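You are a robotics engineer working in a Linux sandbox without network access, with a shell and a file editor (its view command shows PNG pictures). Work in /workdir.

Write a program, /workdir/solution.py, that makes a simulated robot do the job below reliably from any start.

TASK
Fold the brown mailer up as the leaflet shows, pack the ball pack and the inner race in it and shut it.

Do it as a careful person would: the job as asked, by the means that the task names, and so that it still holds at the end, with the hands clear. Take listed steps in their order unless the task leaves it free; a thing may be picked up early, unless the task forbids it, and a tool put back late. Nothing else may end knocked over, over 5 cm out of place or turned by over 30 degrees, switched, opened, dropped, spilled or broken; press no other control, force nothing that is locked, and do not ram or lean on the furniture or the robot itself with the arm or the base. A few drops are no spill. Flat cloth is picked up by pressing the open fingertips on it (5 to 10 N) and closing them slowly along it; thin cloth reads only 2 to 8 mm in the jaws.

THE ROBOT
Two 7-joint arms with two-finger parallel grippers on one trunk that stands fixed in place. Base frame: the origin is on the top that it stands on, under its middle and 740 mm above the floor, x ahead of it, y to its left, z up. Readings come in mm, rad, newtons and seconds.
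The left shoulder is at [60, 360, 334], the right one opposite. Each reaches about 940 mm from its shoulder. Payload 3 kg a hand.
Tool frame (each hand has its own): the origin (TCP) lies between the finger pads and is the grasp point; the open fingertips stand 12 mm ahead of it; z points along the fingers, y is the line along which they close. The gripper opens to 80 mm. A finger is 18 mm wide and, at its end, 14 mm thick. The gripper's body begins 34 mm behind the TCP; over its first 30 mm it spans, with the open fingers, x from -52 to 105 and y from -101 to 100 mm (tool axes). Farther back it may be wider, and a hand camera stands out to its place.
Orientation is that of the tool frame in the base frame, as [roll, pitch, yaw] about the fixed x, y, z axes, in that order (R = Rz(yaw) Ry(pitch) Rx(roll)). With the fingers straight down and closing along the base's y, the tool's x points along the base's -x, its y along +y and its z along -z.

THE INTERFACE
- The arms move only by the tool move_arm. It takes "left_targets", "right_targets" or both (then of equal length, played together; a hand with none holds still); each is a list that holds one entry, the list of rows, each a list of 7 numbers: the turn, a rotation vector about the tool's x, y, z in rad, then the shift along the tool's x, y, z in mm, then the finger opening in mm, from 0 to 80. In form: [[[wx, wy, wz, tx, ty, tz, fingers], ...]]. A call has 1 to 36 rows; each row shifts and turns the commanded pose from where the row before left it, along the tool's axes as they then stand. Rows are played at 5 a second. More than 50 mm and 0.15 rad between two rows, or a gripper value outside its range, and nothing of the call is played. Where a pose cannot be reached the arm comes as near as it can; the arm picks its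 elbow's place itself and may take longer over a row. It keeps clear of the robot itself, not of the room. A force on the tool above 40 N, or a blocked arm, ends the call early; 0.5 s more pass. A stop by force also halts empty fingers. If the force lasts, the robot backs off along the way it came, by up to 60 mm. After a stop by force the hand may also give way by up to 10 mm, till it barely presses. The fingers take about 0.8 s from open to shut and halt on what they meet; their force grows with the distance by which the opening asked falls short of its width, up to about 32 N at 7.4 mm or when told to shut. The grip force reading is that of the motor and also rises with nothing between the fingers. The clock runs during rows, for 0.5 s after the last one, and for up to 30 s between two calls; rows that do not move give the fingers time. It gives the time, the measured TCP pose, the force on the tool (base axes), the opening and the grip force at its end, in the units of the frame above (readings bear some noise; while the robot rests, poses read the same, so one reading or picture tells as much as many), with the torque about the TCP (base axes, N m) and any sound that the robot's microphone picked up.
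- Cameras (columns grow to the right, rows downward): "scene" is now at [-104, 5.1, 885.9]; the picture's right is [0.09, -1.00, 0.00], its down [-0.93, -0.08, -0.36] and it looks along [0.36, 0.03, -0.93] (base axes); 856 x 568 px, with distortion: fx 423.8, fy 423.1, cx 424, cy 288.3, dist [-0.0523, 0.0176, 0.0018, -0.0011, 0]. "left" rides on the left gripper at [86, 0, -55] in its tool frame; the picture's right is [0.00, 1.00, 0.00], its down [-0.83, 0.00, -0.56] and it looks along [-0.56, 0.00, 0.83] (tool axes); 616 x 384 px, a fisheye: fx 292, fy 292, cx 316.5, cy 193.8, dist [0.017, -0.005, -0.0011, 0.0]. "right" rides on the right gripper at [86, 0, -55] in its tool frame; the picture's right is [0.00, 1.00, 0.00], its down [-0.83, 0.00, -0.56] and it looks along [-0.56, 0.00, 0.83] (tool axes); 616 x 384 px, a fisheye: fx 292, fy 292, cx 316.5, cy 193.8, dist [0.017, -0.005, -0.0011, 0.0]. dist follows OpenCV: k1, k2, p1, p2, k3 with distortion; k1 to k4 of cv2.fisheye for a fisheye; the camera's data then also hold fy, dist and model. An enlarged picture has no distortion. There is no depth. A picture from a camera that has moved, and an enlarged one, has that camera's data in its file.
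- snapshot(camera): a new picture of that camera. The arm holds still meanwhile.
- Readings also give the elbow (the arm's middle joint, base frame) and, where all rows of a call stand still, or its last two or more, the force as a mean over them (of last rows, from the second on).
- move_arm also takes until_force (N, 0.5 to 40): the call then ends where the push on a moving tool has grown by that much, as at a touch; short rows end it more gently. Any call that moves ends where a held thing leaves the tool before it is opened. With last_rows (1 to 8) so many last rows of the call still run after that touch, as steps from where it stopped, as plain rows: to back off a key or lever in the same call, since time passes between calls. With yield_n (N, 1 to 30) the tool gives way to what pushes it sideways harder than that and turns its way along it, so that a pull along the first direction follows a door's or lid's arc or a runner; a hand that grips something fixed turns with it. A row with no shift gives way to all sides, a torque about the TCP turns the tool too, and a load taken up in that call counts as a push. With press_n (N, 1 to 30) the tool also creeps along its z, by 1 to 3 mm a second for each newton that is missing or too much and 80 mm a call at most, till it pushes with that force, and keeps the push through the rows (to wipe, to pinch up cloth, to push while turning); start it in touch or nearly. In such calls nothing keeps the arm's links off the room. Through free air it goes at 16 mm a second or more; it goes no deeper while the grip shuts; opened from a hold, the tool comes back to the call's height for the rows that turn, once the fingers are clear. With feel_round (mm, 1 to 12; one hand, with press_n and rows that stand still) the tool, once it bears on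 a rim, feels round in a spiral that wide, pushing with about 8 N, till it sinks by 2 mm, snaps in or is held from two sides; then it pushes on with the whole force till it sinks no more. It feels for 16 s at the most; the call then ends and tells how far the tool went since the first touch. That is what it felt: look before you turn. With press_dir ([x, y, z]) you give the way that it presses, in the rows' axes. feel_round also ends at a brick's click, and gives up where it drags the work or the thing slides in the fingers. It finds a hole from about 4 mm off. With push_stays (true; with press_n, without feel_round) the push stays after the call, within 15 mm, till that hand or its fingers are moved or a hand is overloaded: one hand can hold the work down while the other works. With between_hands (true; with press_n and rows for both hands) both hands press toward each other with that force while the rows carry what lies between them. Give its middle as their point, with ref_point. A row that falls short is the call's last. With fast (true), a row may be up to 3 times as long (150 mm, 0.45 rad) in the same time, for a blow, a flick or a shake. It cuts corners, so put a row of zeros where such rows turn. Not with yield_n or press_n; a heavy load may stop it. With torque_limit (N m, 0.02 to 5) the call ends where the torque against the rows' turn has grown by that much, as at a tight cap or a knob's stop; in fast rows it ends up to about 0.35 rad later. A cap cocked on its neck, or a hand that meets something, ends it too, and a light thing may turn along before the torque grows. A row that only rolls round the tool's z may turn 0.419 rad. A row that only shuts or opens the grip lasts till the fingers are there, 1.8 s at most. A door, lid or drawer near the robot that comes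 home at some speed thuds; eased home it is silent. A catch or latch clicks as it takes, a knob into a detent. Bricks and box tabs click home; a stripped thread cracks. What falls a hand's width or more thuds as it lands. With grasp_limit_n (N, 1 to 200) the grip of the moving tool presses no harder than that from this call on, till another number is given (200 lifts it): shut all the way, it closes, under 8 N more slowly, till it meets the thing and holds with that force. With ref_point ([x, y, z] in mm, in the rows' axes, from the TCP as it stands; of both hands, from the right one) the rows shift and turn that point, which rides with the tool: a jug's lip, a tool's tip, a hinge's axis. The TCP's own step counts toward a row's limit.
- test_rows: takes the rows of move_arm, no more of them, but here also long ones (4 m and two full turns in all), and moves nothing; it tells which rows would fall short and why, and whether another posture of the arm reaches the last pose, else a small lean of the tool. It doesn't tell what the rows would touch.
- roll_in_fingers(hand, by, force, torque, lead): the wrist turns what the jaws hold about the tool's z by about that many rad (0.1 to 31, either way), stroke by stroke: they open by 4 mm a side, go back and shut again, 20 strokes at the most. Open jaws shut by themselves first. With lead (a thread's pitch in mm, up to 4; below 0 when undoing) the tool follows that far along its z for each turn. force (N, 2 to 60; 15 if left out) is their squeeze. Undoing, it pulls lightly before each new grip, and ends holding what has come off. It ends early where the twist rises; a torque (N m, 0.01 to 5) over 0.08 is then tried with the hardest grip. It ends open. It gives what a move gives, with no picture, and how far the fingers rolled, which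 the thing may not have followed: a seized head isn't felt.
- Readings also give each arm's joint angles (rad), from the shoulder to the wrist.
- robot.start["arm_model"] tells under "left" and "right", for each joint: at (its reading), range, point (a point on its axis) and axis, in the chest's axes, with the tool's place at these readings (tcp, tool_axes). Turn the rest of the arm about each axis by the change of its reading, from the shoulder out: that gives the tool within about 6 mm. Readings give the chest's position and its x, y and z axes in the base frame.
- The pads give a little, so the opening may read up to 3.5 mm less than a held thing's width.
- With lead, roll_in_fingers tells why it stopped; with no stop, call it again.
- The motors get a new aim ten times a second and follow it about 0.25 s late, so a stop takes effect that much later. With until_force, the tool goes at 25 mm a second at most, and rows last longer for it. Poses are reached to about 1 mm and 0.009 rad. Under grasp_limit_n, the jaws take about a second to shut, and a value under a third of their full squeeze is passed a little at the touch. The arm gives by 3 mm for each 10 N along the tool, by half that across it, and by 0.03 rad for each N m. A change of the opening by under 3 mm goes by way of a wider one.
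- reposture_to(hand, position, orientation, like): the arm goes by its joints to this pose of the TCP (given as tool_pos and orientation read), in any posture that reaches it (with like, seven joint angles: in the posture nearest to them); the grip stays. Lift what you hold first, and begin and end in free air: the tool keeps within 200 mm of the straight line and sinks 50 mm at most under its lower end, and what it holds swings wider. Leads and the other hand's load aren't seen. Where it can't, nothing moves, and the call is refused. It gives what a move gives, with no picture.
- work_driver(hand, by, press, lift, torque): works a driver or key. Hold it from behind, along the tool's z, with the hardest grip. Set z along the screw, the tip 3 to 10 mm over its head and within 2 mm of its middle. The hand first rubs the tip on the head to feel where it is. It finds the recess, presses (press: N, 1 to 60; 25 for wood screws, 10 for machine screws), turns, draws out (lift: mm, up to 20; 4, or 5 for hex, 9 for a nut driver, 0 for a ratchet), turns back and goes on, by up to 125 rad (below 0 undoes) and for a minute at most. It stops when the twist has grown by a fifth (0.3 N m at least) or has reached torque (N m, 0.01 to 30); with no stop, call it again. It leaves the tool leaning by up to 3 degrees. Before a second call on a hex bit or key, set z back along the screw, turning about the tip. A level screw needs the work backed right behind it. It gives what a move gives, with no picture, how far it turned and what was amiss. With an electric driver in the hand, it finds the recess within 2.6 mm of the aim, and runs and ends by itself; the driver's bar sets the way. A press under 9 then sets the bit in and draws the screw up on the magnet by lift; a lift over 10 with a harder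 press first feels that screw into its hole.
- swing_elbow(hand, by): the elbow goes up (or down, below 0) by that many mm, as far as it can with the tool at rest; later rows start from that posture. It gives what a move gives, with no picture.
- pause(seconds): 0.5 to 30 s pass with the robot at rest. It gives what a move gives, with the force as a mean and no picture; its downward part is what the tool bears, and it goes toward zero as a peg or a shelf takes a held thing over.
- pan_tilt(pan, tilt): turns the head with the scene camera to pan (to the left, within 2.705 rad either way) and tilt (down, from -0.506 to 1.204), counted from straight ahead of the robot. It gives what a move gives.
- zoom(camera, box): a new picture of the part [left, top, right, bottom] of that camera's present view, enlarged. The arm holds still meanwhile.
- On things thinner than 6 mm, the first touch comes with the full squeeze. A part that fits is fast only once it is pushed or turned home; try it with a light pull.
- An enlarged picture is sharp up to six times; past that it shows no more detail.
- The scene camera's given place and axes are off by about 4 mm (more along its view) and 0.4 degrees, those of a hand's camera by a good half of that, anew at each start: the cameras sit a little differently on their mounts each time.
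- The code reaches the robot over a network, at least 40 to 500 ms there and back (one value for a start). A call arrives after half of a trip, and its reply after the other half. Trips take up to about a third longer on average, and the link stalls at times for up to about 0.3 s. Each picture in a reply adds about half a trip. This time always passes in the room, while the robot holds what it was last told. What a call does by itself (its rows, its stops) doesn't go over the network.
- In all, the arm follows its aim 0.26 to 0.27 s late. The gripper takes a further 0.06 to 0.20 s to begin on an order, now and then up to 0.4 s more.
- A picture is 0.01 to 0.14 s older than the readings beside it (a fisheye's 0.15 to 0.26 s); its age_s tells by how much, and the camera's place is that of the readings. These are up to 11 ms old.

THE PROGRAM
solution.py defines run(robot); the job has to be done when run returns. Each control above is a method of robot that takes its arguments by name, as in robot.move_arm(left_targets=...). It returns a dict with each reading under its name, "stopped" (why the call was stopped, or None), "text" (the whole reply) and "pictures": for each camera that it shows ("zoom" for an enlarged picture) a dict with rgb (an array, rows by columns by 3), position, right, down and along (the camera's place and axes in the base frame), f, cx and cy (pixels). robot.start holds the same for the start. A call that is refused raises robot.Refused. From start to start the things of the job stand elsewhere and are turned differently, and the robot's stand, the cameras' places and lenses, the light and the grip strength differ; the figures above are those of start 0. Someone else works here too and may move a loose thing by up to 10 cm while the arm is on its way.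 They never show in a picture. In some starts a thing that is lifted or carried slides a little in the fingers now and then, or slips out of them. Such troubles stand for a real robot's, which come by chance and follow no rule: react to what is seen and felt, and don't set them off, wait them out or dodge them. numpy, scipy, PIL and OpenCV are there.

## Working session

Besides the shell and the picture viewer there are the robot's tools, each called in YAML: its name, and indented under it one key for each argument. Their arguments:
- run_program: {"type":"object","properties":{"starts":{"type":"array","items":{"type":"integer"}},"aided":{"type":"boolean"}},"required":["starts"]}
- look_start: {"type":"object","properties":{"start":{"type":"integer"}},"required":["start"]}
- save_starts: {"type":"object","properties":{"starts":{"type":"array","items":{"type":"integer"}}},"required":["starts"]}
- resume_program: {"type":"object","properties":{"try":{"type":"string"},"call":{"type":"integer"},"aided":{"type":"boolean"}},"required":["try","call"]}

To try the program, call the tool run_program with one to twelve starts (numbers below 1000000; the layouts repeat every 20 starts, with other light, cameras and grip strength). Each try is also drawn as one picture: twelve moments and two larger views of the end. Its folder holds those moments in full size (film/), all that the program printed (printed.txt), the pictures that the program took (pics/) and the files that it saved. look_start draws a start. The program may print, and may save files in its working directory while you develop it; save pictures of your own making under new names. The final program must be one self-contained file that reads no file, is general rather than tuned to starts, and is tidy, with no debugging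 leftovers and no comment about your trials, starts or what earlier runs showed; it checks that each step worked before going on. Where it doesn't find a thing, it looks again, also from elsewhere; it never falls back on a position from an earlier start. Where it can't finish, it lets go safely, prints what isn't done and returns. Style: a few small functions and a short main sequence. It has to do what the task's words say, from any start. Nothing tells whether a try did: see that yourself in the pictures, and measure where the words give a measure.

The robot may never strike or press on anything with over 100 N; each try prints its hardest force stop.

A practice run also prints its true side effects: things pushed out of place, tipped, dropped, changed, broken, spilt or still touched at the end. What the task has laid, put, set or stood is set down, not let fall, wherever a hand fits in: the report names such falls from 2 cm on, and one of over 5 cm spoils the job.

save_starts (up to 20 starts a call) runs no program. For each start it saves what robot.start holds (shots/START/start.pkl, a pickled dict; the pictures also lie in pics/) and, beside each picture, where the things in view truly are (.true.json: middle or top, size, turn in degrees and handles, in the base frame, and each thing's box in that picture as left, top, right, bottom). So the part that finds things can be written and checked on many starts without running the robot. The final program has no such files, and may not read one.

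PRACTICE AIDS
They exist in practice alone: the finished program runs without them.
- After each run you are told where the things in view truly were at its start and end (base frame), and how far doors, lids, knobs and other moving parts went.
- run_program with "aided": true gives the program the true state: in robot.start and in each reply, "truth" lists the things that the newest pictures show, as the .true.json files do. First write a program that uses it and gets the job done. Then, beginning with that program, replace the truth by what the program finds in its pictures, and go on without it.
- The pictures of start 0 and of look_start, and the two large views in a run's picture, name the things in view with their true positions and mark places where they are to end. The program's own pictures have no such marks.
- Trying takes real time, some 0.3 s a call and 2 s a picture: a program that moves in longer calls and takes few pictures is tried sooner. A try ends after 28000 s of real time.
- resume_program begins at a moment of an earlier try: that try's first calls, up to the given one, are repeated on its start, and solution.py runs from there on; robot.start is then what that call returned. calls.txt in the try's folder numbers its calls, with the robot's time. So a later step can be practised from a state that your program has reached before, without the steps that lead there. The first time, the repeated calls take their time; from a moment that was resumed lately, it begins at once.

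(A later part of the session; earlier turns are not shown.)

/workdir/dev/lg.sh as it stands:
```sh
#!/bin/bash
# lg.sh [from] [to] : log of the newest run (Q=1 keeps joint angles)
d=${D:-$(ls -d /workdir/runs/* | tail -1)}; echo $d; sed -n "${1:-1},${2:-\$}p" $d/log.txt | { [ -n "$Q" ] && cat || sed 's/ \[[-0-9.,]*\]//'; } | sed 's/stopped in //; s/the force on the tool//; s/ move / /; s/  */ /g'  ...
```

```bash
cd /workdir/dev; D=/workdir/runs/050_start70 ./lg.sh | grep -n -E "grip_front_w|fold_flap|raise_side|roll_in|raise_back|slide|let_go" | cut -c1-230 | head -90
```

```text
72:71 144 repo grip_front_w:92 r p[424.3,60.2,184.7] F[0,0,0] g60.3 | F53 @331,25,2 y86 t0
73:72 145 grip_front_w:93 r p[410.7,62.6,35.4] F[0,0,0] g56.4 | F53 @331,25,2 y86 t0
74:73 147 grip_front_w:94 r p[410.9,64.4,39.1] F[2,1,10]T0.21 g2.8 | F90 @351,24,2 y86 t0
75:74 148 grip_front_w:96 r p[410.5,62.7,39.2] F[0,0,4]T0.21 g2.8 | F89 @351,23,2 y86 t0
76:75 156 slide:104 r p[309.1,-106.5,40.1] F[0,0,1]T0.16 g2.8 | F89 @309,-34,3 y323 t1
77:76 160 slide:104 r p[236.3,8.6,39.5] F[1,1,1] g2.8 | F90 @293,53,2 y270 t0
78:77 162 let_go:111 r p[235.1,9.0,41.4] F[-1,0,0] g70.4 | F53 @303,53,2 y271 t0
79:78 164 let_go:112 r p[234.4,8.5,131.2] F[-1,0,0] g70.4 | F53 @303,53,2 y271 t0
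86:85 177 repo raise_back_w:133 l p[546.7,216.1,133.0] F[1,0,0] g0.0 | F53 @303,53,2 y271 t0
87:86 179 raise_back_w:134 l p[495.7,185.5,-24.3] F[0,0,0] g0.0 r p[279.6,62.8,15.0] F[-2,-3,14]T0.18 g60.4 | F53 @303,53,2 y271 t0
88:87 186 raise_back_w:135 l p[490.6,180.5,60.4] F[-1,0,1] g0.0 r p[279.9,63.0,15.0] F[-3,-2,14] g60.4 | F53 B32 @303,54,2 y271 t0
94:93 206 raise_back_w:138 l p[327.6,73.4,66.8] F[0,0,1] g0.0 r p[306.6,-143.9,15.0] F[-3,-3,24]T0.26 g72.4 | B128 L3 F53 @303,54,2 y271 t0
95:94 207 raise_back_w:138 l p[339.5,61.1,54.3] F[0,1,2] g0.0 r p[306.6,-143.9,15.0] F[-4,-2,24]T0.25 g72.4 | B128 F53 @303,54,2 y271 t0
96:95 214 raise_back_w:140 l p[315.0,60.3,37.9] F[8,-5,17] g0.0 r p[306.4,-143.4,15.0] F[-4,-1,23]T0.58 g72.4 | B153 F53 rbe-42 lbe-42 @298,55,2 y272 t0
97:96 219 raise_back_w:141 l p[340.1,61.1,54.1] F[1,1,1] g0.0 r p[306.5,-143.4,15.0] F[-4,-2,24]T0.48 g72.4 | B124 rbe-21 lbe-21 F53 @298,55,2 y272 t0
98:97 226 raise_back_w:142 l p[421.7,181.2,120.9] F[0,1,1] g0.0 r p[306.6,-143.4,15.0] F[-4,0,24]T0.42 g72.4 | lbe-21 rbe-21 B89 F53 @298,55,2 y272 t0
99:98 227 raise_back_w:143 l p[482.4,196.8,232.0] F[0,0,0] g0.0 r p[306.7,-143.4,15.0] F[-3,0,23]T0.41 g72.4 | rbe-21 B89 F53 lbe-21 @299,55,2 y272 t0
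105:104 236 repo grip_front_w:92 r p[211.2,-14.8,270.0] F[-1,0,1] g72.4 | F53 B89 rbe-21 @299,55,2 y272 t0
106:105 239 grip_front_w:93 r p[223.8,-12.6,35.1] F[0,0,1] g55.7 | F53 B89 rbe-21 @299,55,2 y272 t0
107:106 241 grip_front_w:94 r p[223.9,-11.8,39.2] F[-1,1,13]T0.47 g2.8 | F90 B85 rbe-21 lbe-21 @278,55,2 y272 t0
108:107 242 grip_front_w:96 r p[223.6,-13.1,39.0] F[-1,1,1]T0.17 g2.8 | F90 B84 rbe-21 lbe-21 @278,54,2 y272 t0
109:108 245 slide:104 r p[271.3,-16.3,39.1] F[-2,0,6]T0.17 g2.8 | F90 B83 rbe-21 lbe-21 @352,14,2 y242 t0
113:112 249 fold_flap:158 l p[323.6,188.0,42.4] F[0,-1,0] g0.0 r p[271.0,-16.5,39.0] F[-2,-2,12]T0.29 g2.8 | F90 B83 rbe-21 lbe-21 @351,14,2 y242 t0
114:113 254 fold_flap:159 l p[383.9,120.5,42.6] F[0,1,0] g0.0 r p[271.0,-15.9,38.9] F[-1,-1,3]T0.16 g2.8 | lfe87 F90 lbe-21 B83 rbe-21 @351,15,2 y242 t0
115:114 256 fold_flap:160 l p[345.0,115.9,42.8] F[0,1,0] g65.8 r p[270.8,-15.8,38.8] F[-4,0,10]T0.43 g2.8 | lfe118 F90 lbe-21 B83 rbe-21 @351,15,2 y242 t0
116:115 259 fold_flap:161 l p[345.0,115.7,43.2] F[0,0,-1] g10.5 r p[271.1,-15.8,38.6] F[-2,-2,7]T0.16 g2.8 | lfe157 F90 lbe-21 B82 rbe-21 @351,15,2 y242 t0
117:116 262 fold_flap:162 l p[397.7,216.9,42.6] F[0,-1,0] g0.0 r p[271.0,-15.7,38.4] F[-2,-1,8]T0.30 g2.8 | F90 lfe83 B82 rbe-21 lbe-21 @351,15,2 y242 t0
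118:117 264 fold_flap:158 l p[512.3,88.0,42.5] F[1,0,0] g0.0 r p[271.0,-15.7,38.4] F[-3,-1,12]T0.44 g2.8 | lbe-21 F90 B82 rbe-21 lfe83 @351,15,2 y242 t0
119:118 267 fold_flap:159 l p[421.5,100.6,42.8] F[1,0,-2] g0.0 r p[270.1,-15.9,38.5] F[-4,-1,8]T0.49 g2.8 | lbe86 lfe83 F90 B92 rbe-21 @350,15,2 y242 t0
120:119 270 fold_flap:160 l p[438.9,65.9,42.8] F[0,2,1] g66.1 r p[270.6,-16.0,38.4] F[-4,-2,11]T0.41 g2.8 | lbe117 F90 lfe83 B88 rbe-21 @351,14,2 y242 t0
121:120 273 fold_flap:161 l p[438.5,66.7,43.1] F[0,1,1] g12.9 r p[270.6,-16.1,38.3] F[0,-1,3]T0.26 g2.8 | lbe152 F90 lfe83 B93 rbe-21 @351,14,2 y242 t0
122:121 276 fold_flap:162 l p[492.6,166.7,42.8] F[0,0,0] g0.0 r p[270.7,-15.6,38.1] F[0,1,3]T0.19 g2.8 | F90 lbe82 B85 rbe-21 lfe83 @351,14,2 y242 t0
124:123 280 repo raise_side:192 l p[480.2,268.0,112.9] F[-1,0,0] g0.0 | F90 B85 rbe-21 lfe83 lbe82 @351,14,2 y242 t0
125:124 282 raise_side:193 l p[454.2,221.6,-12.1] F[0,0,0] g0.0 r p[270.6,-15.8,38.0] F[0,0,0] g2.8 | F90 B84 rbe-21 lfe83 lbe82 @351,14,2 y242 t0
126:125 288 raise_side:194 l p[415.3,146.8,122.2] F[0,1,0] g79.9 r p[270.6,-15.7,37.8] F[0,0,2]T0.20 g2.8 | li5 F90 lt5 lo87 lfe89 lbe89 B82 rbe-21 @351,14,2 y242 t0
127:126 293 roll_in:201 l p[384.5,89.6,39.9] F[-2,-1,2] g36.8 r p[270.9,-15.2,37.8] F[1,1,1]T0.23 g2.8 | li77 lo88 lfe89 lt76 lbe89 F90 B83 rbe-21 @351,15,2 y242 t0
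128:127 295 roll_in:202 l p[387.8,95.7,39.4] F[0,0,6]T0.24 g9.9 r p[270.4,-16.1,37.7] F[-2,-2,6]T0.46 g2.8 | li111 lo90 lfe90 lt69 lbe90 F90 B83 rbe-21 @351,14,2 y242 t0
129:128 296 roll_in:203 l p[387.7,94.8,39.5] F[4,6,7]T0.67 g9.3 r p[270.1,-16.6,37.6] F[-2,-4,3] g2.8 | li112 lo90 lfe90 lt68 lbe90 F90 B83 rbe-21 @350,13,2 y242 t0
130:129 299 roll_in:204 l p[389.2,95.9,35.3] F[-5,2,22]T0.16 g9.4 r p[270.8,-16.0,37.6] F[-1,-2,4] g2.8 | li104 lo90 lfe90 lt76 lbe90 F90 B83 rbe-21 @351,14,2 y242 t0
131:130 301 roll_in:205 l p[389.4,95.8,35.1] F[-4,3,21]T0.46 g8.9 r p[270.8,-15.9,37.6] F[-1,-1,6]T0.23 g2.8 | lo90 li103 lfe90 lt78 lbe90 F90 B83 rbe-21 @351,14,2 y242 t0
132:131 304 roll_in:206 l p[389.2,95.9,35.4] F[0,0,0] g23.9 r p[270.8,-16.0,37.5] F[-1,-1,4] g2.8 | lo90 li102 lfe90 lt77 lbe90 F90 B83 rbe-21 @351,14,2 y242 t0
133:132 306 roll_in:207 l p[420.8,155.7,271.5] F[1,0,0] g40.1 r p[270.7,-15.9,37.5] F[-3,-1,5]T0.23 g2.8 | F90 B83 rbe-21 lfe90 li103 lt76 lo90 lbe90 @351,14,2 y242 t0
136:135 311 let_go:111 r p[270.7,-14.9,37.8] F[0,0,0] g39.4 | F82 B83 rbe-21 lfe90 li104 lt75 lo90 lbe90 @353,13,2 y243 t0
137:136 312 let_go:112 r p[270.0,-15.2,129.2] F[0,-1,1] g39.4 | F82 B83 rbe-21 lt75 lfe90 li104 lo90 @353,13,2 y243 t0
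142:141 322 repo grip_front_w:92 l p[332.5,98.2,273.5] F[0,0,0] g40.1 | lt75 lfe90 li104 lo90 F82 lbe90 B83 @353,13,2 y243 t0
143:142 325 grip_front_w:93 l p[332.8,97.0,39.7] F[-1,0,0] g56.1 | lfe90 li104 lo90 F82 lt75 lbe90 B83 rbe-21 @353,13,2 y243 t0
144:143 327 grip_front_w:94 l p[332.7,96.9,40.1] F[0,0,2]T0.20 g2.5 | lfe90 li104 lo90 F89 lt75 lbe90 B83 rbe-21 @354,13,2 y243 t0
145:144 328 grip_front_w:96 l p[332.7,96.9,40.1] F[-1,-2,2] g2.5 | lfe90 li104 lo90 F89 lt75 lbe90 B83 rbe-21 @354,13,2 y243 t0
146:145 332 slide:104 l p[272.2,17.1,39.6] F[2,0,3]T0.20 g2.5 | lfe90 li104 lo90 F89 lt75 lbe90 B83 rbe-21 @353,-13,2 y298 t0
150:149 336 fold_flap:158 l p[271.8,16.9,39.5] F[0,-1,4]T0.18 g2.5 r p[324.1,-190.4,41.4] F[0,0,0] g0.0 | li104 lo90 F89 lt75 B83 rbe-21 @353,-13,2 y298 t0
151:150 340 fold_flap:159 l p[271.4,16.6,39.7] F[-1,1,1]T0.17 g2.5 r p[384.7,-121.6,41.8] F[1,0,-1] g0.0 | rfe85 li104 lo90 F89 lt75 rbe-21 B83 @352,-14,2 y298 t0
152:151 342 fold_flap:160 l p[271.7,16.8,39.6] F[0,2,0] g2.5 r p[345.6,-117.8,41.2] F[0,0,-1] g66.0 | rfe117 li104 lo90 F89 lt75 rbe-21 B83 @353,-13,2 y298 t0
153:152 345 fold_flap:161 l p[271.6,16.4,39.8] F[0,-1,1]T0.25 g2.5 r p[345.9,-117.6,41.4] F[1,0,1] g10.5 | rfe155 li104 lo90 F89 lt75 rbe-21 B83 @352,-15,2 y298 t0
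154:153 348 fold_flap:162 l p[271.7,16.8,39.6] F[-1,1,2]T0.30 g2.5 r p[398.8,-218.9,42.2] F[1,0,0] g0.0 | li104 lo90 F89 lt75 rfe82 B83 rbe-21 @353,-14,2 y298 t0
155:154 350 fold_flap:158 l p[271.7,16.8,39.6] F[1,0,1]T0.18 g2.5 r p[512.7,-89.9,42.1] F[0,1,-1] g0.0 | rbe-21 li104 lo90 F89 lt75 B83 rfe82 @353,-13,2 y298 t0
156:155 353 fold_flap:159 l p[271.8,17.3,39.6] F[-2,2,3]T0.36 g2.5 r p[422.1,-101.8,41.7] F[0,-1,0] g0.0 | rbe83 rfe82 li105 lo90 F89 lt74 B90 @353,-12,2 y299 t0
157:156 356 fold_flap:160 l p[271.6,17.0,39.6] F[0,0,2]T0.23 g2.5 r p[439.3,-67.6,41.4] F[0,-1,0] g65.7 | rbe112 li105 lo90 F89 lt74 rfe82 B88 @353,-13,2 y299 t0
158:157 360 fold_flap:161 l p[271.4,16.9,39.6] F[-2,1,0] g2.5 r p[439.9,-67.6,41.8] F[2,0,0] g13.2 | rbe152 li105 lo90 F90 lt74 rfe82 B91 @352,-14,2 y298 t0
159:158 363 fold_flap:162 l p[271.8,16.9,39.6] F[1,0,2] g2.5 r p[492.9,-168.8,41.9] F[0,0,0] g0.0 | li105 lo90 F89 lt74 rbe83 B91 rfe82 @353,-13,2 y298 t0
161:160 367 repo raise_side:192 r p[479.7,-268.0,112.2] F[-1,0,1] g0.0 | li105 lo90 F89 lt74 B91 rfe82 rbe82 @352,-13,2 y298 t0
162:161 369 raise_side:193 l p[271.8,17.0,39.6] F[0,0,0] g2.5 r p[455.5,-222.5,-12.4] F[0,0,0] g0.0 | li105 lo90 F89 lt74 B91 rfe82 rbe82 @353,-13,2 y298 t0
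163:162 375 raise_side:194 l p[271.7,16.7,39.6] F[-1,-1,0] g2.5 r p[415.1,-146.8,123.5] F[1,0,0] g79.8 | ri5 li105 lo90 F89 lt74 rt6 ro87 rfe89 rbe89 B89 @352,-13,2 y298 t0
164:163 380 roll_in:201 l p[271.9,16.5,39.6] F[1,-1,1]T0.21 g2.5 r p[384.7,-89.2,39.4] F[0,1,2] g36.5 | ri53 ro90 rfe90 rt99 rbe90 li105 lo90 F89 lt74 B89 @352,-14,2 y298 t0
165:164 382 roll_in:202 l p[271.9,16.8,39.6] F[0,0,3]T0.15 g2.5 r p[388.8,-96.0,40.9] F[-2,1,8]T0.19 g10.0 | ri109 ro90 rfe90 rt71 rbe90 li105 lo90 F89 lt74 B89 @353,-14,2 y298 t0
166:165 383 roll_in:203 l p[271.1,17.4,39.6] F[-1,2,-2]T0.21 g2.5 r p[388.4,-94.9,41.0] F[2,-3,11]T0.66 g9.4 | ri109 ro90 rfe90 rt71 rbe90 li105 lo90 F89 lt74 B89 @352,-13,2 y298 t0
167:166 387 roll_in:204 l p[271.9,16.7,39.5] F[1,-1,2] g2.5 r p[390.1,-95.6,34.8] F[-3,1,19] g9.4 heard: click, click | ro90 ri99 rfe90 rt82 rbe90 li106 lo90 F89 lt74 B88 @353,-13,2 y298 t0
168:167 389 roll_in:205 l p[271.9,16.7,39.5] F[1,0,3]T0.35 g2.5 r p[390.1,-95.5,34.7] F[-4,0,20]T0.36 g9.3 | ro90 ri98 rfe90 rt82 rbe90 li106 lo90 F89 lt74 B88 @353,-13,2 y298 t0
169:168 391 roll_in:206 l p[271.7,16.7,39.5] F[0,0,0] g2.5 r p[389.9,-95.5,34.9] F[0,0,0] g24.1 | ro90 ri97 rfe90 rt82 rbe90 li106 lo90 F89 lt74 B88 @353,-13,2 y298 t0
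170:169 393 roll_in:207 l p[271.6,16.8,39.5] F[0,0,1] g2.5 r p[419.2,-156.2,271.6] F[-1,0,0] g40.2 | li106 lo90 F89 lt74 B88 rfe90 ri97 rt82 ro90 @353,-13,2 y298 t0
173:172 398 slide:104 l p[269.7,65.1,40.9] F[1,-1,1]T0.42 g2.5 | li106 lo90 F88 lt74 B88 rfe90 ri97 rt82 ro90 rbe90 @327,1,2 y270 t1
174:173 400 let_go:111 l p[270.4,63.7,42.5] F[1,0,0] g39.6 | li106 F89 lo90 lt74 B88 rfe90 ri97 rt82 ro90 rbe90 @327,1,2 y270 t0
175:174 402 let_go:112 l p[269.9,64.6,131.0] F[0,0,0] g39.6 | lt74 li106 lo90 F89 B88 rt82 rfe90 ri97 ro90 @327,1,2 y270 t0
206:205 456 repo grip_front_w:92 l p[270.6,40.9,274.0] F[0,0,1] g44.2 | lt74 F89 li106 rt82 lo90 B88 ri97 ro90 @327,1,2 y270 t0
207:206 459 grip_front_w:93 l p[270.2,42.3,39.2] F[0,0,0] g56.3 | F89 li106 lo90 lt74 B88 ri97 rt82 ro90 @327,1,2 y270 t0
208:207 461 grip_front_w:94 l p[270.1,42.6,39.4] F[-2,-1,1]T0.25 g2.6 | F89 li106 lo90 lt74 B88 ri97 rt82 ro90 @327,0,2 y270 t0
209:208 462 grip_front_w:96 l p[270.0,42.6,39.4] F[-1,-1,-1] g2.6 | F89 li106 lo90 lt74 B88 ri97 rt82 ro90 @327,0,2 y270 t0
210:209 464 slide:104 l p[283.4,-5.4,39.1] F[-3,1,8] g2.6 | F90 li106 lo90 lt74 B88 ri97 rt82 ro90 @353,-16,2 y298 t0
214:213 470 fold_flap:158 l p[283.3,-5.0,39.0] F[-1,2,6]T0.15 g2.6 r p[508.6,-82.9,125.6] F[1,1,0] g0.0 | F90 li106 lo90 lt74 B88 rt82 ri97 ro90 @353,-16,2 y298 t0
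215:214 472 fold_flap:159 l p[282.2,-5.1,39.0] F[-6,2,8]T0.38 g2.6 r p[449.5,-112.7,126.1] F[3,1,-1] g0.0 | rw23 F91 li106 lo90 lt73 rt82 ro90 ri97 B91 L7 @352,-17,3 y297 t1
216:215 474 fold_flap:159 l p[283.1,-4.8,39.1] F[-3,3,7]T0.38 g2.6 r p[419.1,-93.5,127.0] F[2,-1,-1] g0.0 | rw87 F91 rt82 li106 lo90 lt73 ri97 ro90 L4 B91 @353,-16,3 y297 t1
217:216 476 fold_flap:160 l p[283.2,-4.8,39.1] F[-4,6,12]T0.21 g2.6 r p[436.2,-59.3,127.1] F[1,-1,0] g66.0 | rw120 F90 li106 lo90 lt73 rt82 ri97 ro90 B91 @353,-15,2 y298 t0
218:217 479 fold_flap:161 l p[282.8,-4.8,39.0] F[-1,2,3] g2.6 r p[437.1,-59.4,127.9] F[0,-1,0] g5.6 row 6 (right hand): the held thing left the tool; the commanded | rw169 F90 li107 lo90 lt72 rt82 ri97 ro90 B91 @353,-15,2 y298 t0
219:218 481 fold_flap:161 l p[283.1,-5.0,39.0] F[1,1,1] g2.6 r p[437.8,-59.3,126.8] F[-1,-1,1] g5.7 row 5 (right hand): the held thing left the tool; the commanded | rw169 F90 li107 lo90 lt72 rt82 ri97 ro90 B91 @353,-15,2 y298 t0
220:219 482 fold_flap:161 l p[282.7,-5.3,38.8] F[-1,1,7]T0.32 g2.6 r p[436.6,-59.6,126.9] F[2,-1,3] g5.9 | rw170 F90 li107 lo90 lt72 rt82 ri97 ro90 B91 @353,-16,2 y298 t0
221:220 485 fold_flap:162 l p[282.5,-5.7,38.8] F[-1,2,5] g2.6 r p[480.8,-145.4,126.1] F[0,0,0] g12.3 | F90 li107 lo90 lt72 rw98 rt82 B91 ro90 ri97 @352,-16,2 y298 t0
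222:221 487 fold_flap:162 l p[282.5,-5.7,38.8] F[-1,2,3]T0.25 g2.6 r p[489.0,-160.5,125.7] F[0,0,0] g0.1 | F90 li107 lo90 lt72 rw98 B91 rt82 ri97 ro90 @352,-16,2 y298 t0
225:224 492 let_go:111 l p[281.8,-5.9,40.3] F[-1,0,0] g39.7 | F90 li107 lo90 lt72 B91 ri97 rt82 ro90 rw98 @352,-16,2 y298 t0
226:225 493 let_go:112 l p[281.8,-5.8,129.8] F[-1,-1,0] g39.7 | lt72 F90 li107 lo90 rw98 B91 rt82 ri97 ro90 @352,-16,2 y298 t0
231:230 503 repo grip_front_w:92 r p[320.3,-77.3,273.9] F[0,0,0] g0.1 | rw98 rt82 F90 ri97 lt72 ro90 B91 li107 lo90 @352,-16,2 y298 t0
232:231 506 grip_front_w:93 r p[321.1,-78.7,38.3] F[-1,0,0] g56.5 | F89 ri97 ro90 rt82 B91 rw68 li107 lt72 lo90 @353,-16,2 y298 t0
```

```bash
cd /workdir/dev; cat /workdir/runs/050_start21/printed.txt | head -20; D=/workdir/runs/050_start21 ./lg.sh | grep -E "carry|pack:|park" | cut -c1-200 | sed 's/|.*@/@/'; for s in 70 32 35 27; do head -8 /workdir/runs/050_start$s/printed.txt; done; ls /workdir/runs/050_start21 | head -80 | tr '\n' ' '
```

```text
inner race [ 340. -283.    0.] [np.float64(0.376251248826188), 12]
ball pack [263. 397.   0.] [np.float64(-19.67031791098055), 40]
inner race [ 342. -361.    0.] [np.float64(-0.20317567146638113), 12]
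ball pack [337. 360.   0.] [np.float64(0.0), 12]
FAILED stopped in row 6 (right hand): the held thing left the tool; the commanded pose is now the measured one
17 26 repo carry:251 r p[342.5,-282.5,150.5] F[0,0,0] g80.2 @269,-26,2 y76 t0
18 27 carry:252 r p[343.3,-284.4,110.9] F[0,0,-1] g80.2 @269,-26,2 y76 t0
19 0 snap carry:253 @269,-26,2 y76 t0
20 29 carry:254 r p[345.2,-285.1,21.4] F[0,0,1] g80.2 @269,-26,2 y76 t0
21 31 carry:255 r p[345.2,-285.1,21.5] F[-1,0,1] g44.4 @269,-26,2 y76 t0
22 32 carry:258 r p[348.4,-361.5,31.5] F[0,1,-2] g44.4 @269,-26,2 y76 t0
23 34 carry:259 r p[346.8,-360.9,21.2] F[0,1,1] g44.2 @269,-26,2 y76 t0
24 36 carry:260 r p[347.0,-360.7,20.5] F[0,-1,0] g51.0 @269,-26,2 y76 t0
25 38 park:269 r p[406.5,-338.7,171.9] F[0,1,0] g80.1 @269,-26,2 y76 t0
28 46 repo carry:251 l p[269.9,394.4,148.1] F[0,0,-1] g80.1 @269,-26,2 y76 t0
29 47 carry:252 l p[268.8,393.1,108.2] F[0,0,0] g80.1 @269,-26,2 y76 t0
30 0 snap carry:253 @269,-26,2 y76 t0
31 49 carry:254 l p[270.2,395.1,17.3] F[0,0,0] g80.1 @269,-26,2 y76 t0
32 51 carry:255 l p[270.2,395.0,17.3] F[-1,1,-1] g53.9 @269,-26,2 y76 t0
33 54 carry:258 l p[353.3,360.3,29.6] F[0,0,-1] g53.9 @269,-26,2 y76 t0
34 55 carry:259 l p[353.0,359.3,18.9] F[1,0,-1] g53.9 @269,-26,2 y76 t0
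35 57 carry:260 l p[353.0,359.3,18.9] F[-1,1,0] g61.2 @269,-26,2 y76 t0
36 59 park:269 l p[409.0,339.9,164.6] F[0,0,0] g79.9 @269,-26,2 y76 t0
172 384 repo carry:251 r p[344.2,-360.9,150.8] F[0,0,0] g40.4 @326,0,2 y270 t0
173 386 carry:252 r p[345.1,-362.1,109.8] F[0,0,0] g80.3 @326,0,2 y270 t0
174 0 snap carry:253 @326,0,2 y270 t0
175 388 carry:254 r p[344.4,-362.2,21.8] F[-1,0,-1] g80.3 @326,0,2 y270 t0
176 390 carry:255 r p[344.4,-362.2,21.8] F[1,-1,1] g44.3 @326,0,2 y270 t0
177 392 carry:258 r p[318.0,-225.7,46.7] F[0,1,0] g0.0 row 9 (right hand): the held thing left the tool; the commanded @326,0,2 y270 t0
178 398 carry:258 r p[311.1,-27.5,46.9] F[0,0,-1] g0.0 @326,0,2 y270 t0
179 400 carry:259 r p[310.2,-28.4,36.5] F[1,-1,0] g0.0 @326,0,2 y270 t0
180 402 carry:260 r p[310.2,-27.7,36.5] F[0,0,-1] g51.1 @326,0,2 y270 t0
181 404 pack:278 r p[384.3,-2.6,321.4] F[1,0,1] g51.1 @326,0,2 y270 t0
186 410 repo carry:251 l p[339.0,360.3,150.7] F[0,0,0] g39.8 @326,0,2 y270 t0
187 412 carry:252 l p[339.7,359.9,110.0] F[0,0,0] g79.9 @326,0,2 y270 t0
188 0 snap carry:253 @326,0,2 y270 t0
189 414 carry:254 l p[338.2,359.5,21.3] F[1,0,0] g79.9 @326,0,2 y270 t0
190 416 carry:255 l p[338.2,359.6,21.3] F[0,0,0] g53.9 @326,0,2 y270 t0
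191 420 carry:258 l p[312.5,22.4,48.2] F[1,1,-1] g53.9 @326,0,2 y270 t0
192 422 carry:259 l p[312.1,24.1,37.5] F[-1,1,-1] g53.9 @326,0,2 y270 t0
193 423 carry:260 l p[312.1,24.1,37.5] F[-1,0,0] g61.3 @326,0,2 y270 t0
194 426 pack:278 l p[386.3,3.0,324.0] F[1,0,-1] g61.3 @326,0,2 y270 t0
inner race [  69. -221.    0.] [np.float64(56.29537255792289), 55]
ball pack [139. 246.   0.] [np.float64(-55.278719804132265), 55]
inner race [ 345. -358.    0.] [np.float64(0.40206904570558194), 12]
ball pack [345. 361.   0.] [np.float64(0.20103699783460577), 12]
inner race [ 346. -238.    0.] [np.float64(8.101807194361008), 12]
ball pack [259. 460.   0.] [np.float64(-33.31989721146809), 55]
FAILED the front wall is not in the fingers
inner race [ 329. -415.    0.] [np.float64(48.444515688580665), 25]
ball pack [333. 278.   0.] [np.float64(13.28150315264729), 12]
inner race [ 329. -415.    0.] [np.float64(48.444515688580665), 25]
ball pack [346. 360.   0.] [np.float64(0.0), 12]
FAILED stopped in row 4 (right hand): the force on the tool passed its limit at 52 N (the readings are from after the stop); the commanded pose is now the measured one
inner race [ 334. -313.    0.] [np.float64(9.733382418836483), 12]
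ball pack [231. 354.   0.] [np.float64(-32.00955381302114), 55]
FAILED out of reach
calls.txt film film.png log.txt look001.json look001.png look002.json look002.png look003.json look003.png look004.json look004.png look005.json look005.png look006.json look006.png look007.json look007.png look008.json look008.png look009.json look009.png look010.json look010.png look011.json look011.png look012.json look012.png look013.json look013.png look014.json look014.png look015.json look015.png look016.json look016.png look017.json look017.png look018.json look018.png look019.json look019.png look020.json look020.png look021.json look021.png look022.json look022.png look023.json look023.png look024.json look024.png look025.json look025.png look026.json look026.png look027.json look027.png look028.json look028.png look029.json look029.png look030.json look030.png look031.json look031.png look032.json look032.png look033.json look033.png look034.json look034.png look035.json look035.png look036.json look036.png look037.json look037.png look038.json look038.png 
```

```bash
cd /workdir/dev; D=/workdir/runs/050_start32 ./lg.sh | tail -22 | cut -c1-230; echo; D=/workdir/runs/050_start70 ./lg.sh | tail -32 | sed 's/ [lr] p\[.*|/ |/' | cut -c1-150
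```

```text
118 266 roll_in:201 l p[383.7,89.3,39.6] F[0,0,2] g36.5 r p[269.4,-17.1,38.1] F[0,1,3]T0.23 g2.6 | li84 lo90 lt71 lfe90 lbe90 F90 B82 rbe-21 @349,14,2 y243 t0
119 268 roll_in:202 l p[387.9,95.2,39.2] F[-1,-2,1]T0.38 g9.5 r p[269.7,-17.1,38.1] F[0,1,3] g2.6 | li112 lo90 lfe90 lt68 lbe90 F90 B83 rbe-21 @350,14,2 y242 t0
120 269 roll_in:203 l p[387.5,93.5,39.4] F[3,5,5]T0.55 g9.1 r p[268.8,-18.1,38.1] F[-2,-2,4] g2.6 | li112 lo90 lfe90 lt68 lbe90 F90 B83 rbe-21 @349,12,2 y242 t0
121 273 roll_in:204 l p[389.2,94.6,35.6] F[-4,2,22]T0.29 g9.3 r p[269.7,-16.9,38.1] F[-1,0,5]T0.55 g2.6 | li108 lo90 lfe90 lt72 lbe90 F90 B83 rbe-21 @350,13,2 y242 t0
122 274 roll_in:205 l p[389.3,94.5,35.6] F[-2,2,24]T0.32 g8.8 r p[269.7,-17.0,38.1] F[1,0,3]T0.28 g2.6 | li108 lo90 lfe90 lt72 lbe90 F90 B83 rbe-21 @350,13,2 y242 t0
123 277 roll_in:206 l p[389.1,94.4,35.8] F[1,0,0] g23.9 r p[269.4,-17.2,38.0] F[1,0,2] g2.6 | lo90 li107 lfe90 lt72 lbe90 F90 B83 rbe-21 @349,13,2 y242 t0
124 279 roll_in:207 l p[418.6,156.4,274.6] F[1,0,0] g40.0 r p[269.4,-17.2,38.0] F[-1,-1,3]T0.19 g2.6 | F90 B83 rbe-21 lfe90 li107 lt72 lo90 @349,13,2 y242 t0
125 0 snap | F90 B83 rbe-21 lfe90 li107 lt72 lo90 @349,13,2 y242 t0
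126 281 repo rest:8 l p[540.7,290.8,329.9] F[0,1,1] g40.0 | F90 B83 rbe-21 lfe90 li107 lt72 lo90 @350,13,2 y242 t0
127 283 let_go:111 r p[268.4,-17.4,39.6] F[-1,0,-1] g39.7 | F57 B82 rbe-21 lfe80 li65 lbe81 lo51 @353,11,3 y244 t2
128 284 let_go:112 r p[267.7,-17.9,129.2] F[0,0,0] g39.7 | F54 B82 rbe-21 lfe80 li65 lbe81 @352,11,2 y245 t0
129 286 r p[404.9,-12.4,319.4] F[-1,1,0] g39.7 | li65 B82 lbe81 lt38 rbe-21 lfe80 lo51 F54 @352,11,2 y245 t0
130 289 repo rest:8 r p[539.9,-289.8,329.8] F[0,0,-1] g39.7 | lt38 li65 lo51 lbe81 rbe-21 lfe80 B82 @352,11,2 y245 t0
131 0 snap | lt38 li65 lo51 lbe81 rbe-21 lfe80 B82 @352,11,2 y245 t0
132 0 zoom 2.24 times; it has an f, cx and cy of its own | lt38 li65 lo51 lbe81 rbe-21 lfe80 B82 @352,11,2 y245 t0
133 293 repo grip_front_w:92 l p[329.0,94.4,273.9] F[0,1,0] g40.0 | li65 lfe80 lt38 F54 lbe81 lo51 B82 @352,11,2 y245 t0
134 295 grip_front_w:93 l p[327.9,94.0,58.3] F[1,0,3] g56.6 row 9 (left hand): passed its limit at 46 | lfe83 F48 li72 lo48 lt37 lbe81 B82 @364,8,8 y247 t7
135 298 grip_front_w:93 l p[329.3,93.2,55.7] F[0,0,2] g56.2 row 13 (left hand): passed its limit at 45 | lfe81 F44 li72 lo45 lt42 lbe81 B82 @365,6,8 y246 t7
136 302 grip_front_w:93 l p[329.6,93.7,41.9] F[0,0,9] g56.3 | lfe80 F27 li74 lo42 lt45 lbe81 B81 rbe-21 @362,9,2 y246 t0
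137 304 grip_front_w:94 l p[330.0,93.7,41.9] F[1,-2,8]T0.21 g0.0 | lfe80 F40 li75 lo42 lt44 lbe80 B82 rbe-21 @362,9,2 y247 t0
138 0 snap | lfe80 F40 li75 lo42 lt44 lbe80 B82 rbe-21 @362,9,2 y247 t0
139 0 zoom 2.24 times; it has an f, cx and cy of its own | lfe80 F40 li75 lo42 lt44 lbe80 B82 rbe-21 @362,9,2 y247 t0

259 565 crease_tuck:295 | T55 L11 lw96 rw78 rt82 F83 li64 B91 ri97 rfe90 ro90 lfe83 @320,27,3 y0 t1
260 567 crease_tuck:295 | T74 L11 lw96 rw78 rt82 F83 li64 B91 ri97 rfe90 lfe83 ro90 @320,28,3 y0 t1
261 569 crease_tuck:295 | T39 L9 lw96 rw78 rt82 li64 B91 F83 ri97 ro90 rfe90 lfe83 @320,26,3 y1 t1
262 570 crease_tuck:295 | T34 L9 lw96 rw78 rt82 li64 B91 F83 ri97 ro90 rfe90 rbe90 @320,23,2 y1 t1
263 572 crease_tuck:296 | T35 lw96 rw78 rt82 li64 B91 F83 ri97 ro90 rfe90 lfe83 @320,23,2 y1 t0
264 574 crease_tuck:297 | T35 lw96 rw78 rt82 li64 F83 rfe90 lfe83 ri97 B91 ro90 @320,23,2 y1 t0
265 577 repo rest:8 | rw78 T35 rt82 rbe90 ro90 ri97 B91 rfe90 lw96 F83 @320,23,2 y1 t0
266 0 snap | rw78 T35 rt82 rbe90 ro90 ri97 B91 rfe90 lw96 F83 @320,23,2 y1 t0
267 0 zoom 2.08 times; it has an f, cx and cy of its own | rw78 T35 rt82 ro90 ri97 B91 rfe90 lw96 F83 @320,23,2 y1 t0
268 582 repo shut_lid:311 | T35 lw96 rw78 rt82 B91 li64 ri97 ro90 lt43 F83 rfe90 @320,23,2 y1 t0
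269 583 shut_lid:312 | T35 lw96 rw78 B91 rt82 li64 ri97 ro90 lt43 F83 rfe90 @320,23,2 y1 t0
270 585 shut_lid:314 | T35 lw96 rw78 B91 rt82 li64 ri97 ro90 F83 lt43 rfe90 @320,23,2 y1 t0
271 587 shut_lid:314 | T69 L3 lw96 rw78 B91 rt82 li64 ri97 ro90 F83 rfe90 lfe83 @320,23,2 y1 t0
272 588 shut_lid:314 | T118 L4 lw95 rw78 B91 rt82 li64 ri97 ro90 F83 rfe90 lfe83 @320,23,2 y1 t0
273 590 shut_lid:314 | T117 L11 lw95 rw78 rt82 B91 li64 F83 ri97 ro90 rfe90 lfe83 @320,23,2 y1 t0
274 592 shut_lid:314 | T117 L22 lw95 rw82 rt82 B91 F83 li64 ri97 ro90 rfe90 lfe83 @320,23,2 y1 t0
275 594 shut_lid:314 | T118 L35 lw95 rw87 F83 rt85 B91 li64 ri94 rfe90 lfe83 ro90 @320,23,2 y1 t0
276 596 shut_lid:314 | T117 L47 lw95 rw88 F83 rt85 rfe90 B91 ri94 lfe83 li64 ro90 @320,24,2 y1 t0
277 598 shut_lid:314 | T114 L60 F83 lw95 rw88 rt85 rfe90 lfe83 ri94 B91 ro90 li64 @319,26,2 y1 t0
278 600 shut_lid:314 | T113 L64 F83 lw95 rw88 rt85 rfe90 lfe83 ri94 ro90 B91 li64 @319,26,2 y1 t0
279 601 shut_lid:314 | T99 L67 F83 lw95 rw89 rt85 rfe90 lfe83 ri94 ro90 B91 li64 @318,27,2 y1 t0
280 603 shut_lid:314 | T99 L70 F83 lw95 rw89 rt85 rfe90 lfe83 ri94 ro90 B91 li64 @318,26,2 y1 t0
281 605 shut_lid:314 | T98 L75 F83 lw95 rw89 rt85 rfe90 lfe83 ri94 ro90 B91 li63 @318,26,2 y1 t0
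282 607 shut_lid:314 | T95 F83 L81 lw95 rw89 rfe90 rt85 lfe83 ri94 ro90 B91 li63 @318,26,2 y1 t0
283 609 shut_lid:314 | T92 F83 L87 rfe90 lw95 rw89 rt85 lfe83 ri94 ro90 B91 li63 @318,26,2 y1 t0
284 610 shut_lid:314 | F83 T88 L91 rfe90 lfe83 lw95 rw89 rt85 ri94 ro90 B91 li63 @318,26,2 y1 t0
285 612 shut_lid:315 | F83 T88 L91 rfe90 rt85 lfe83 lw95 rw89 ri94 ro90 B91 li63 @318,26,2 y1 t0
286 614 shut_lid:316 | L91 rt85 F83 T88 li63 lw95 rw89 rfe90 lfe83 ri94 ro90 B91 @318,26,2 y1 t0
287 617 repo rest:8 | rt85 rw89 ro90 ri94 B91 rfe90 L91 F83 @318,26,2 y1 t0
288 621 paus | rt85 rw89 ro90 ri94 B91 rfe90 L91 F83 @318,26,2 y1 t0
289 0 snap | rt85 rw89 ro90 ri94 B91 rfe90 L91 F83 @318,26,2 y1 t0
290 0 zoom 2.08 times; it has an f, cx and cy of its own | rt85 rw89 ro90 ri94 B91 rfe90 L91 F83 @318,26,2 y1 t0
```

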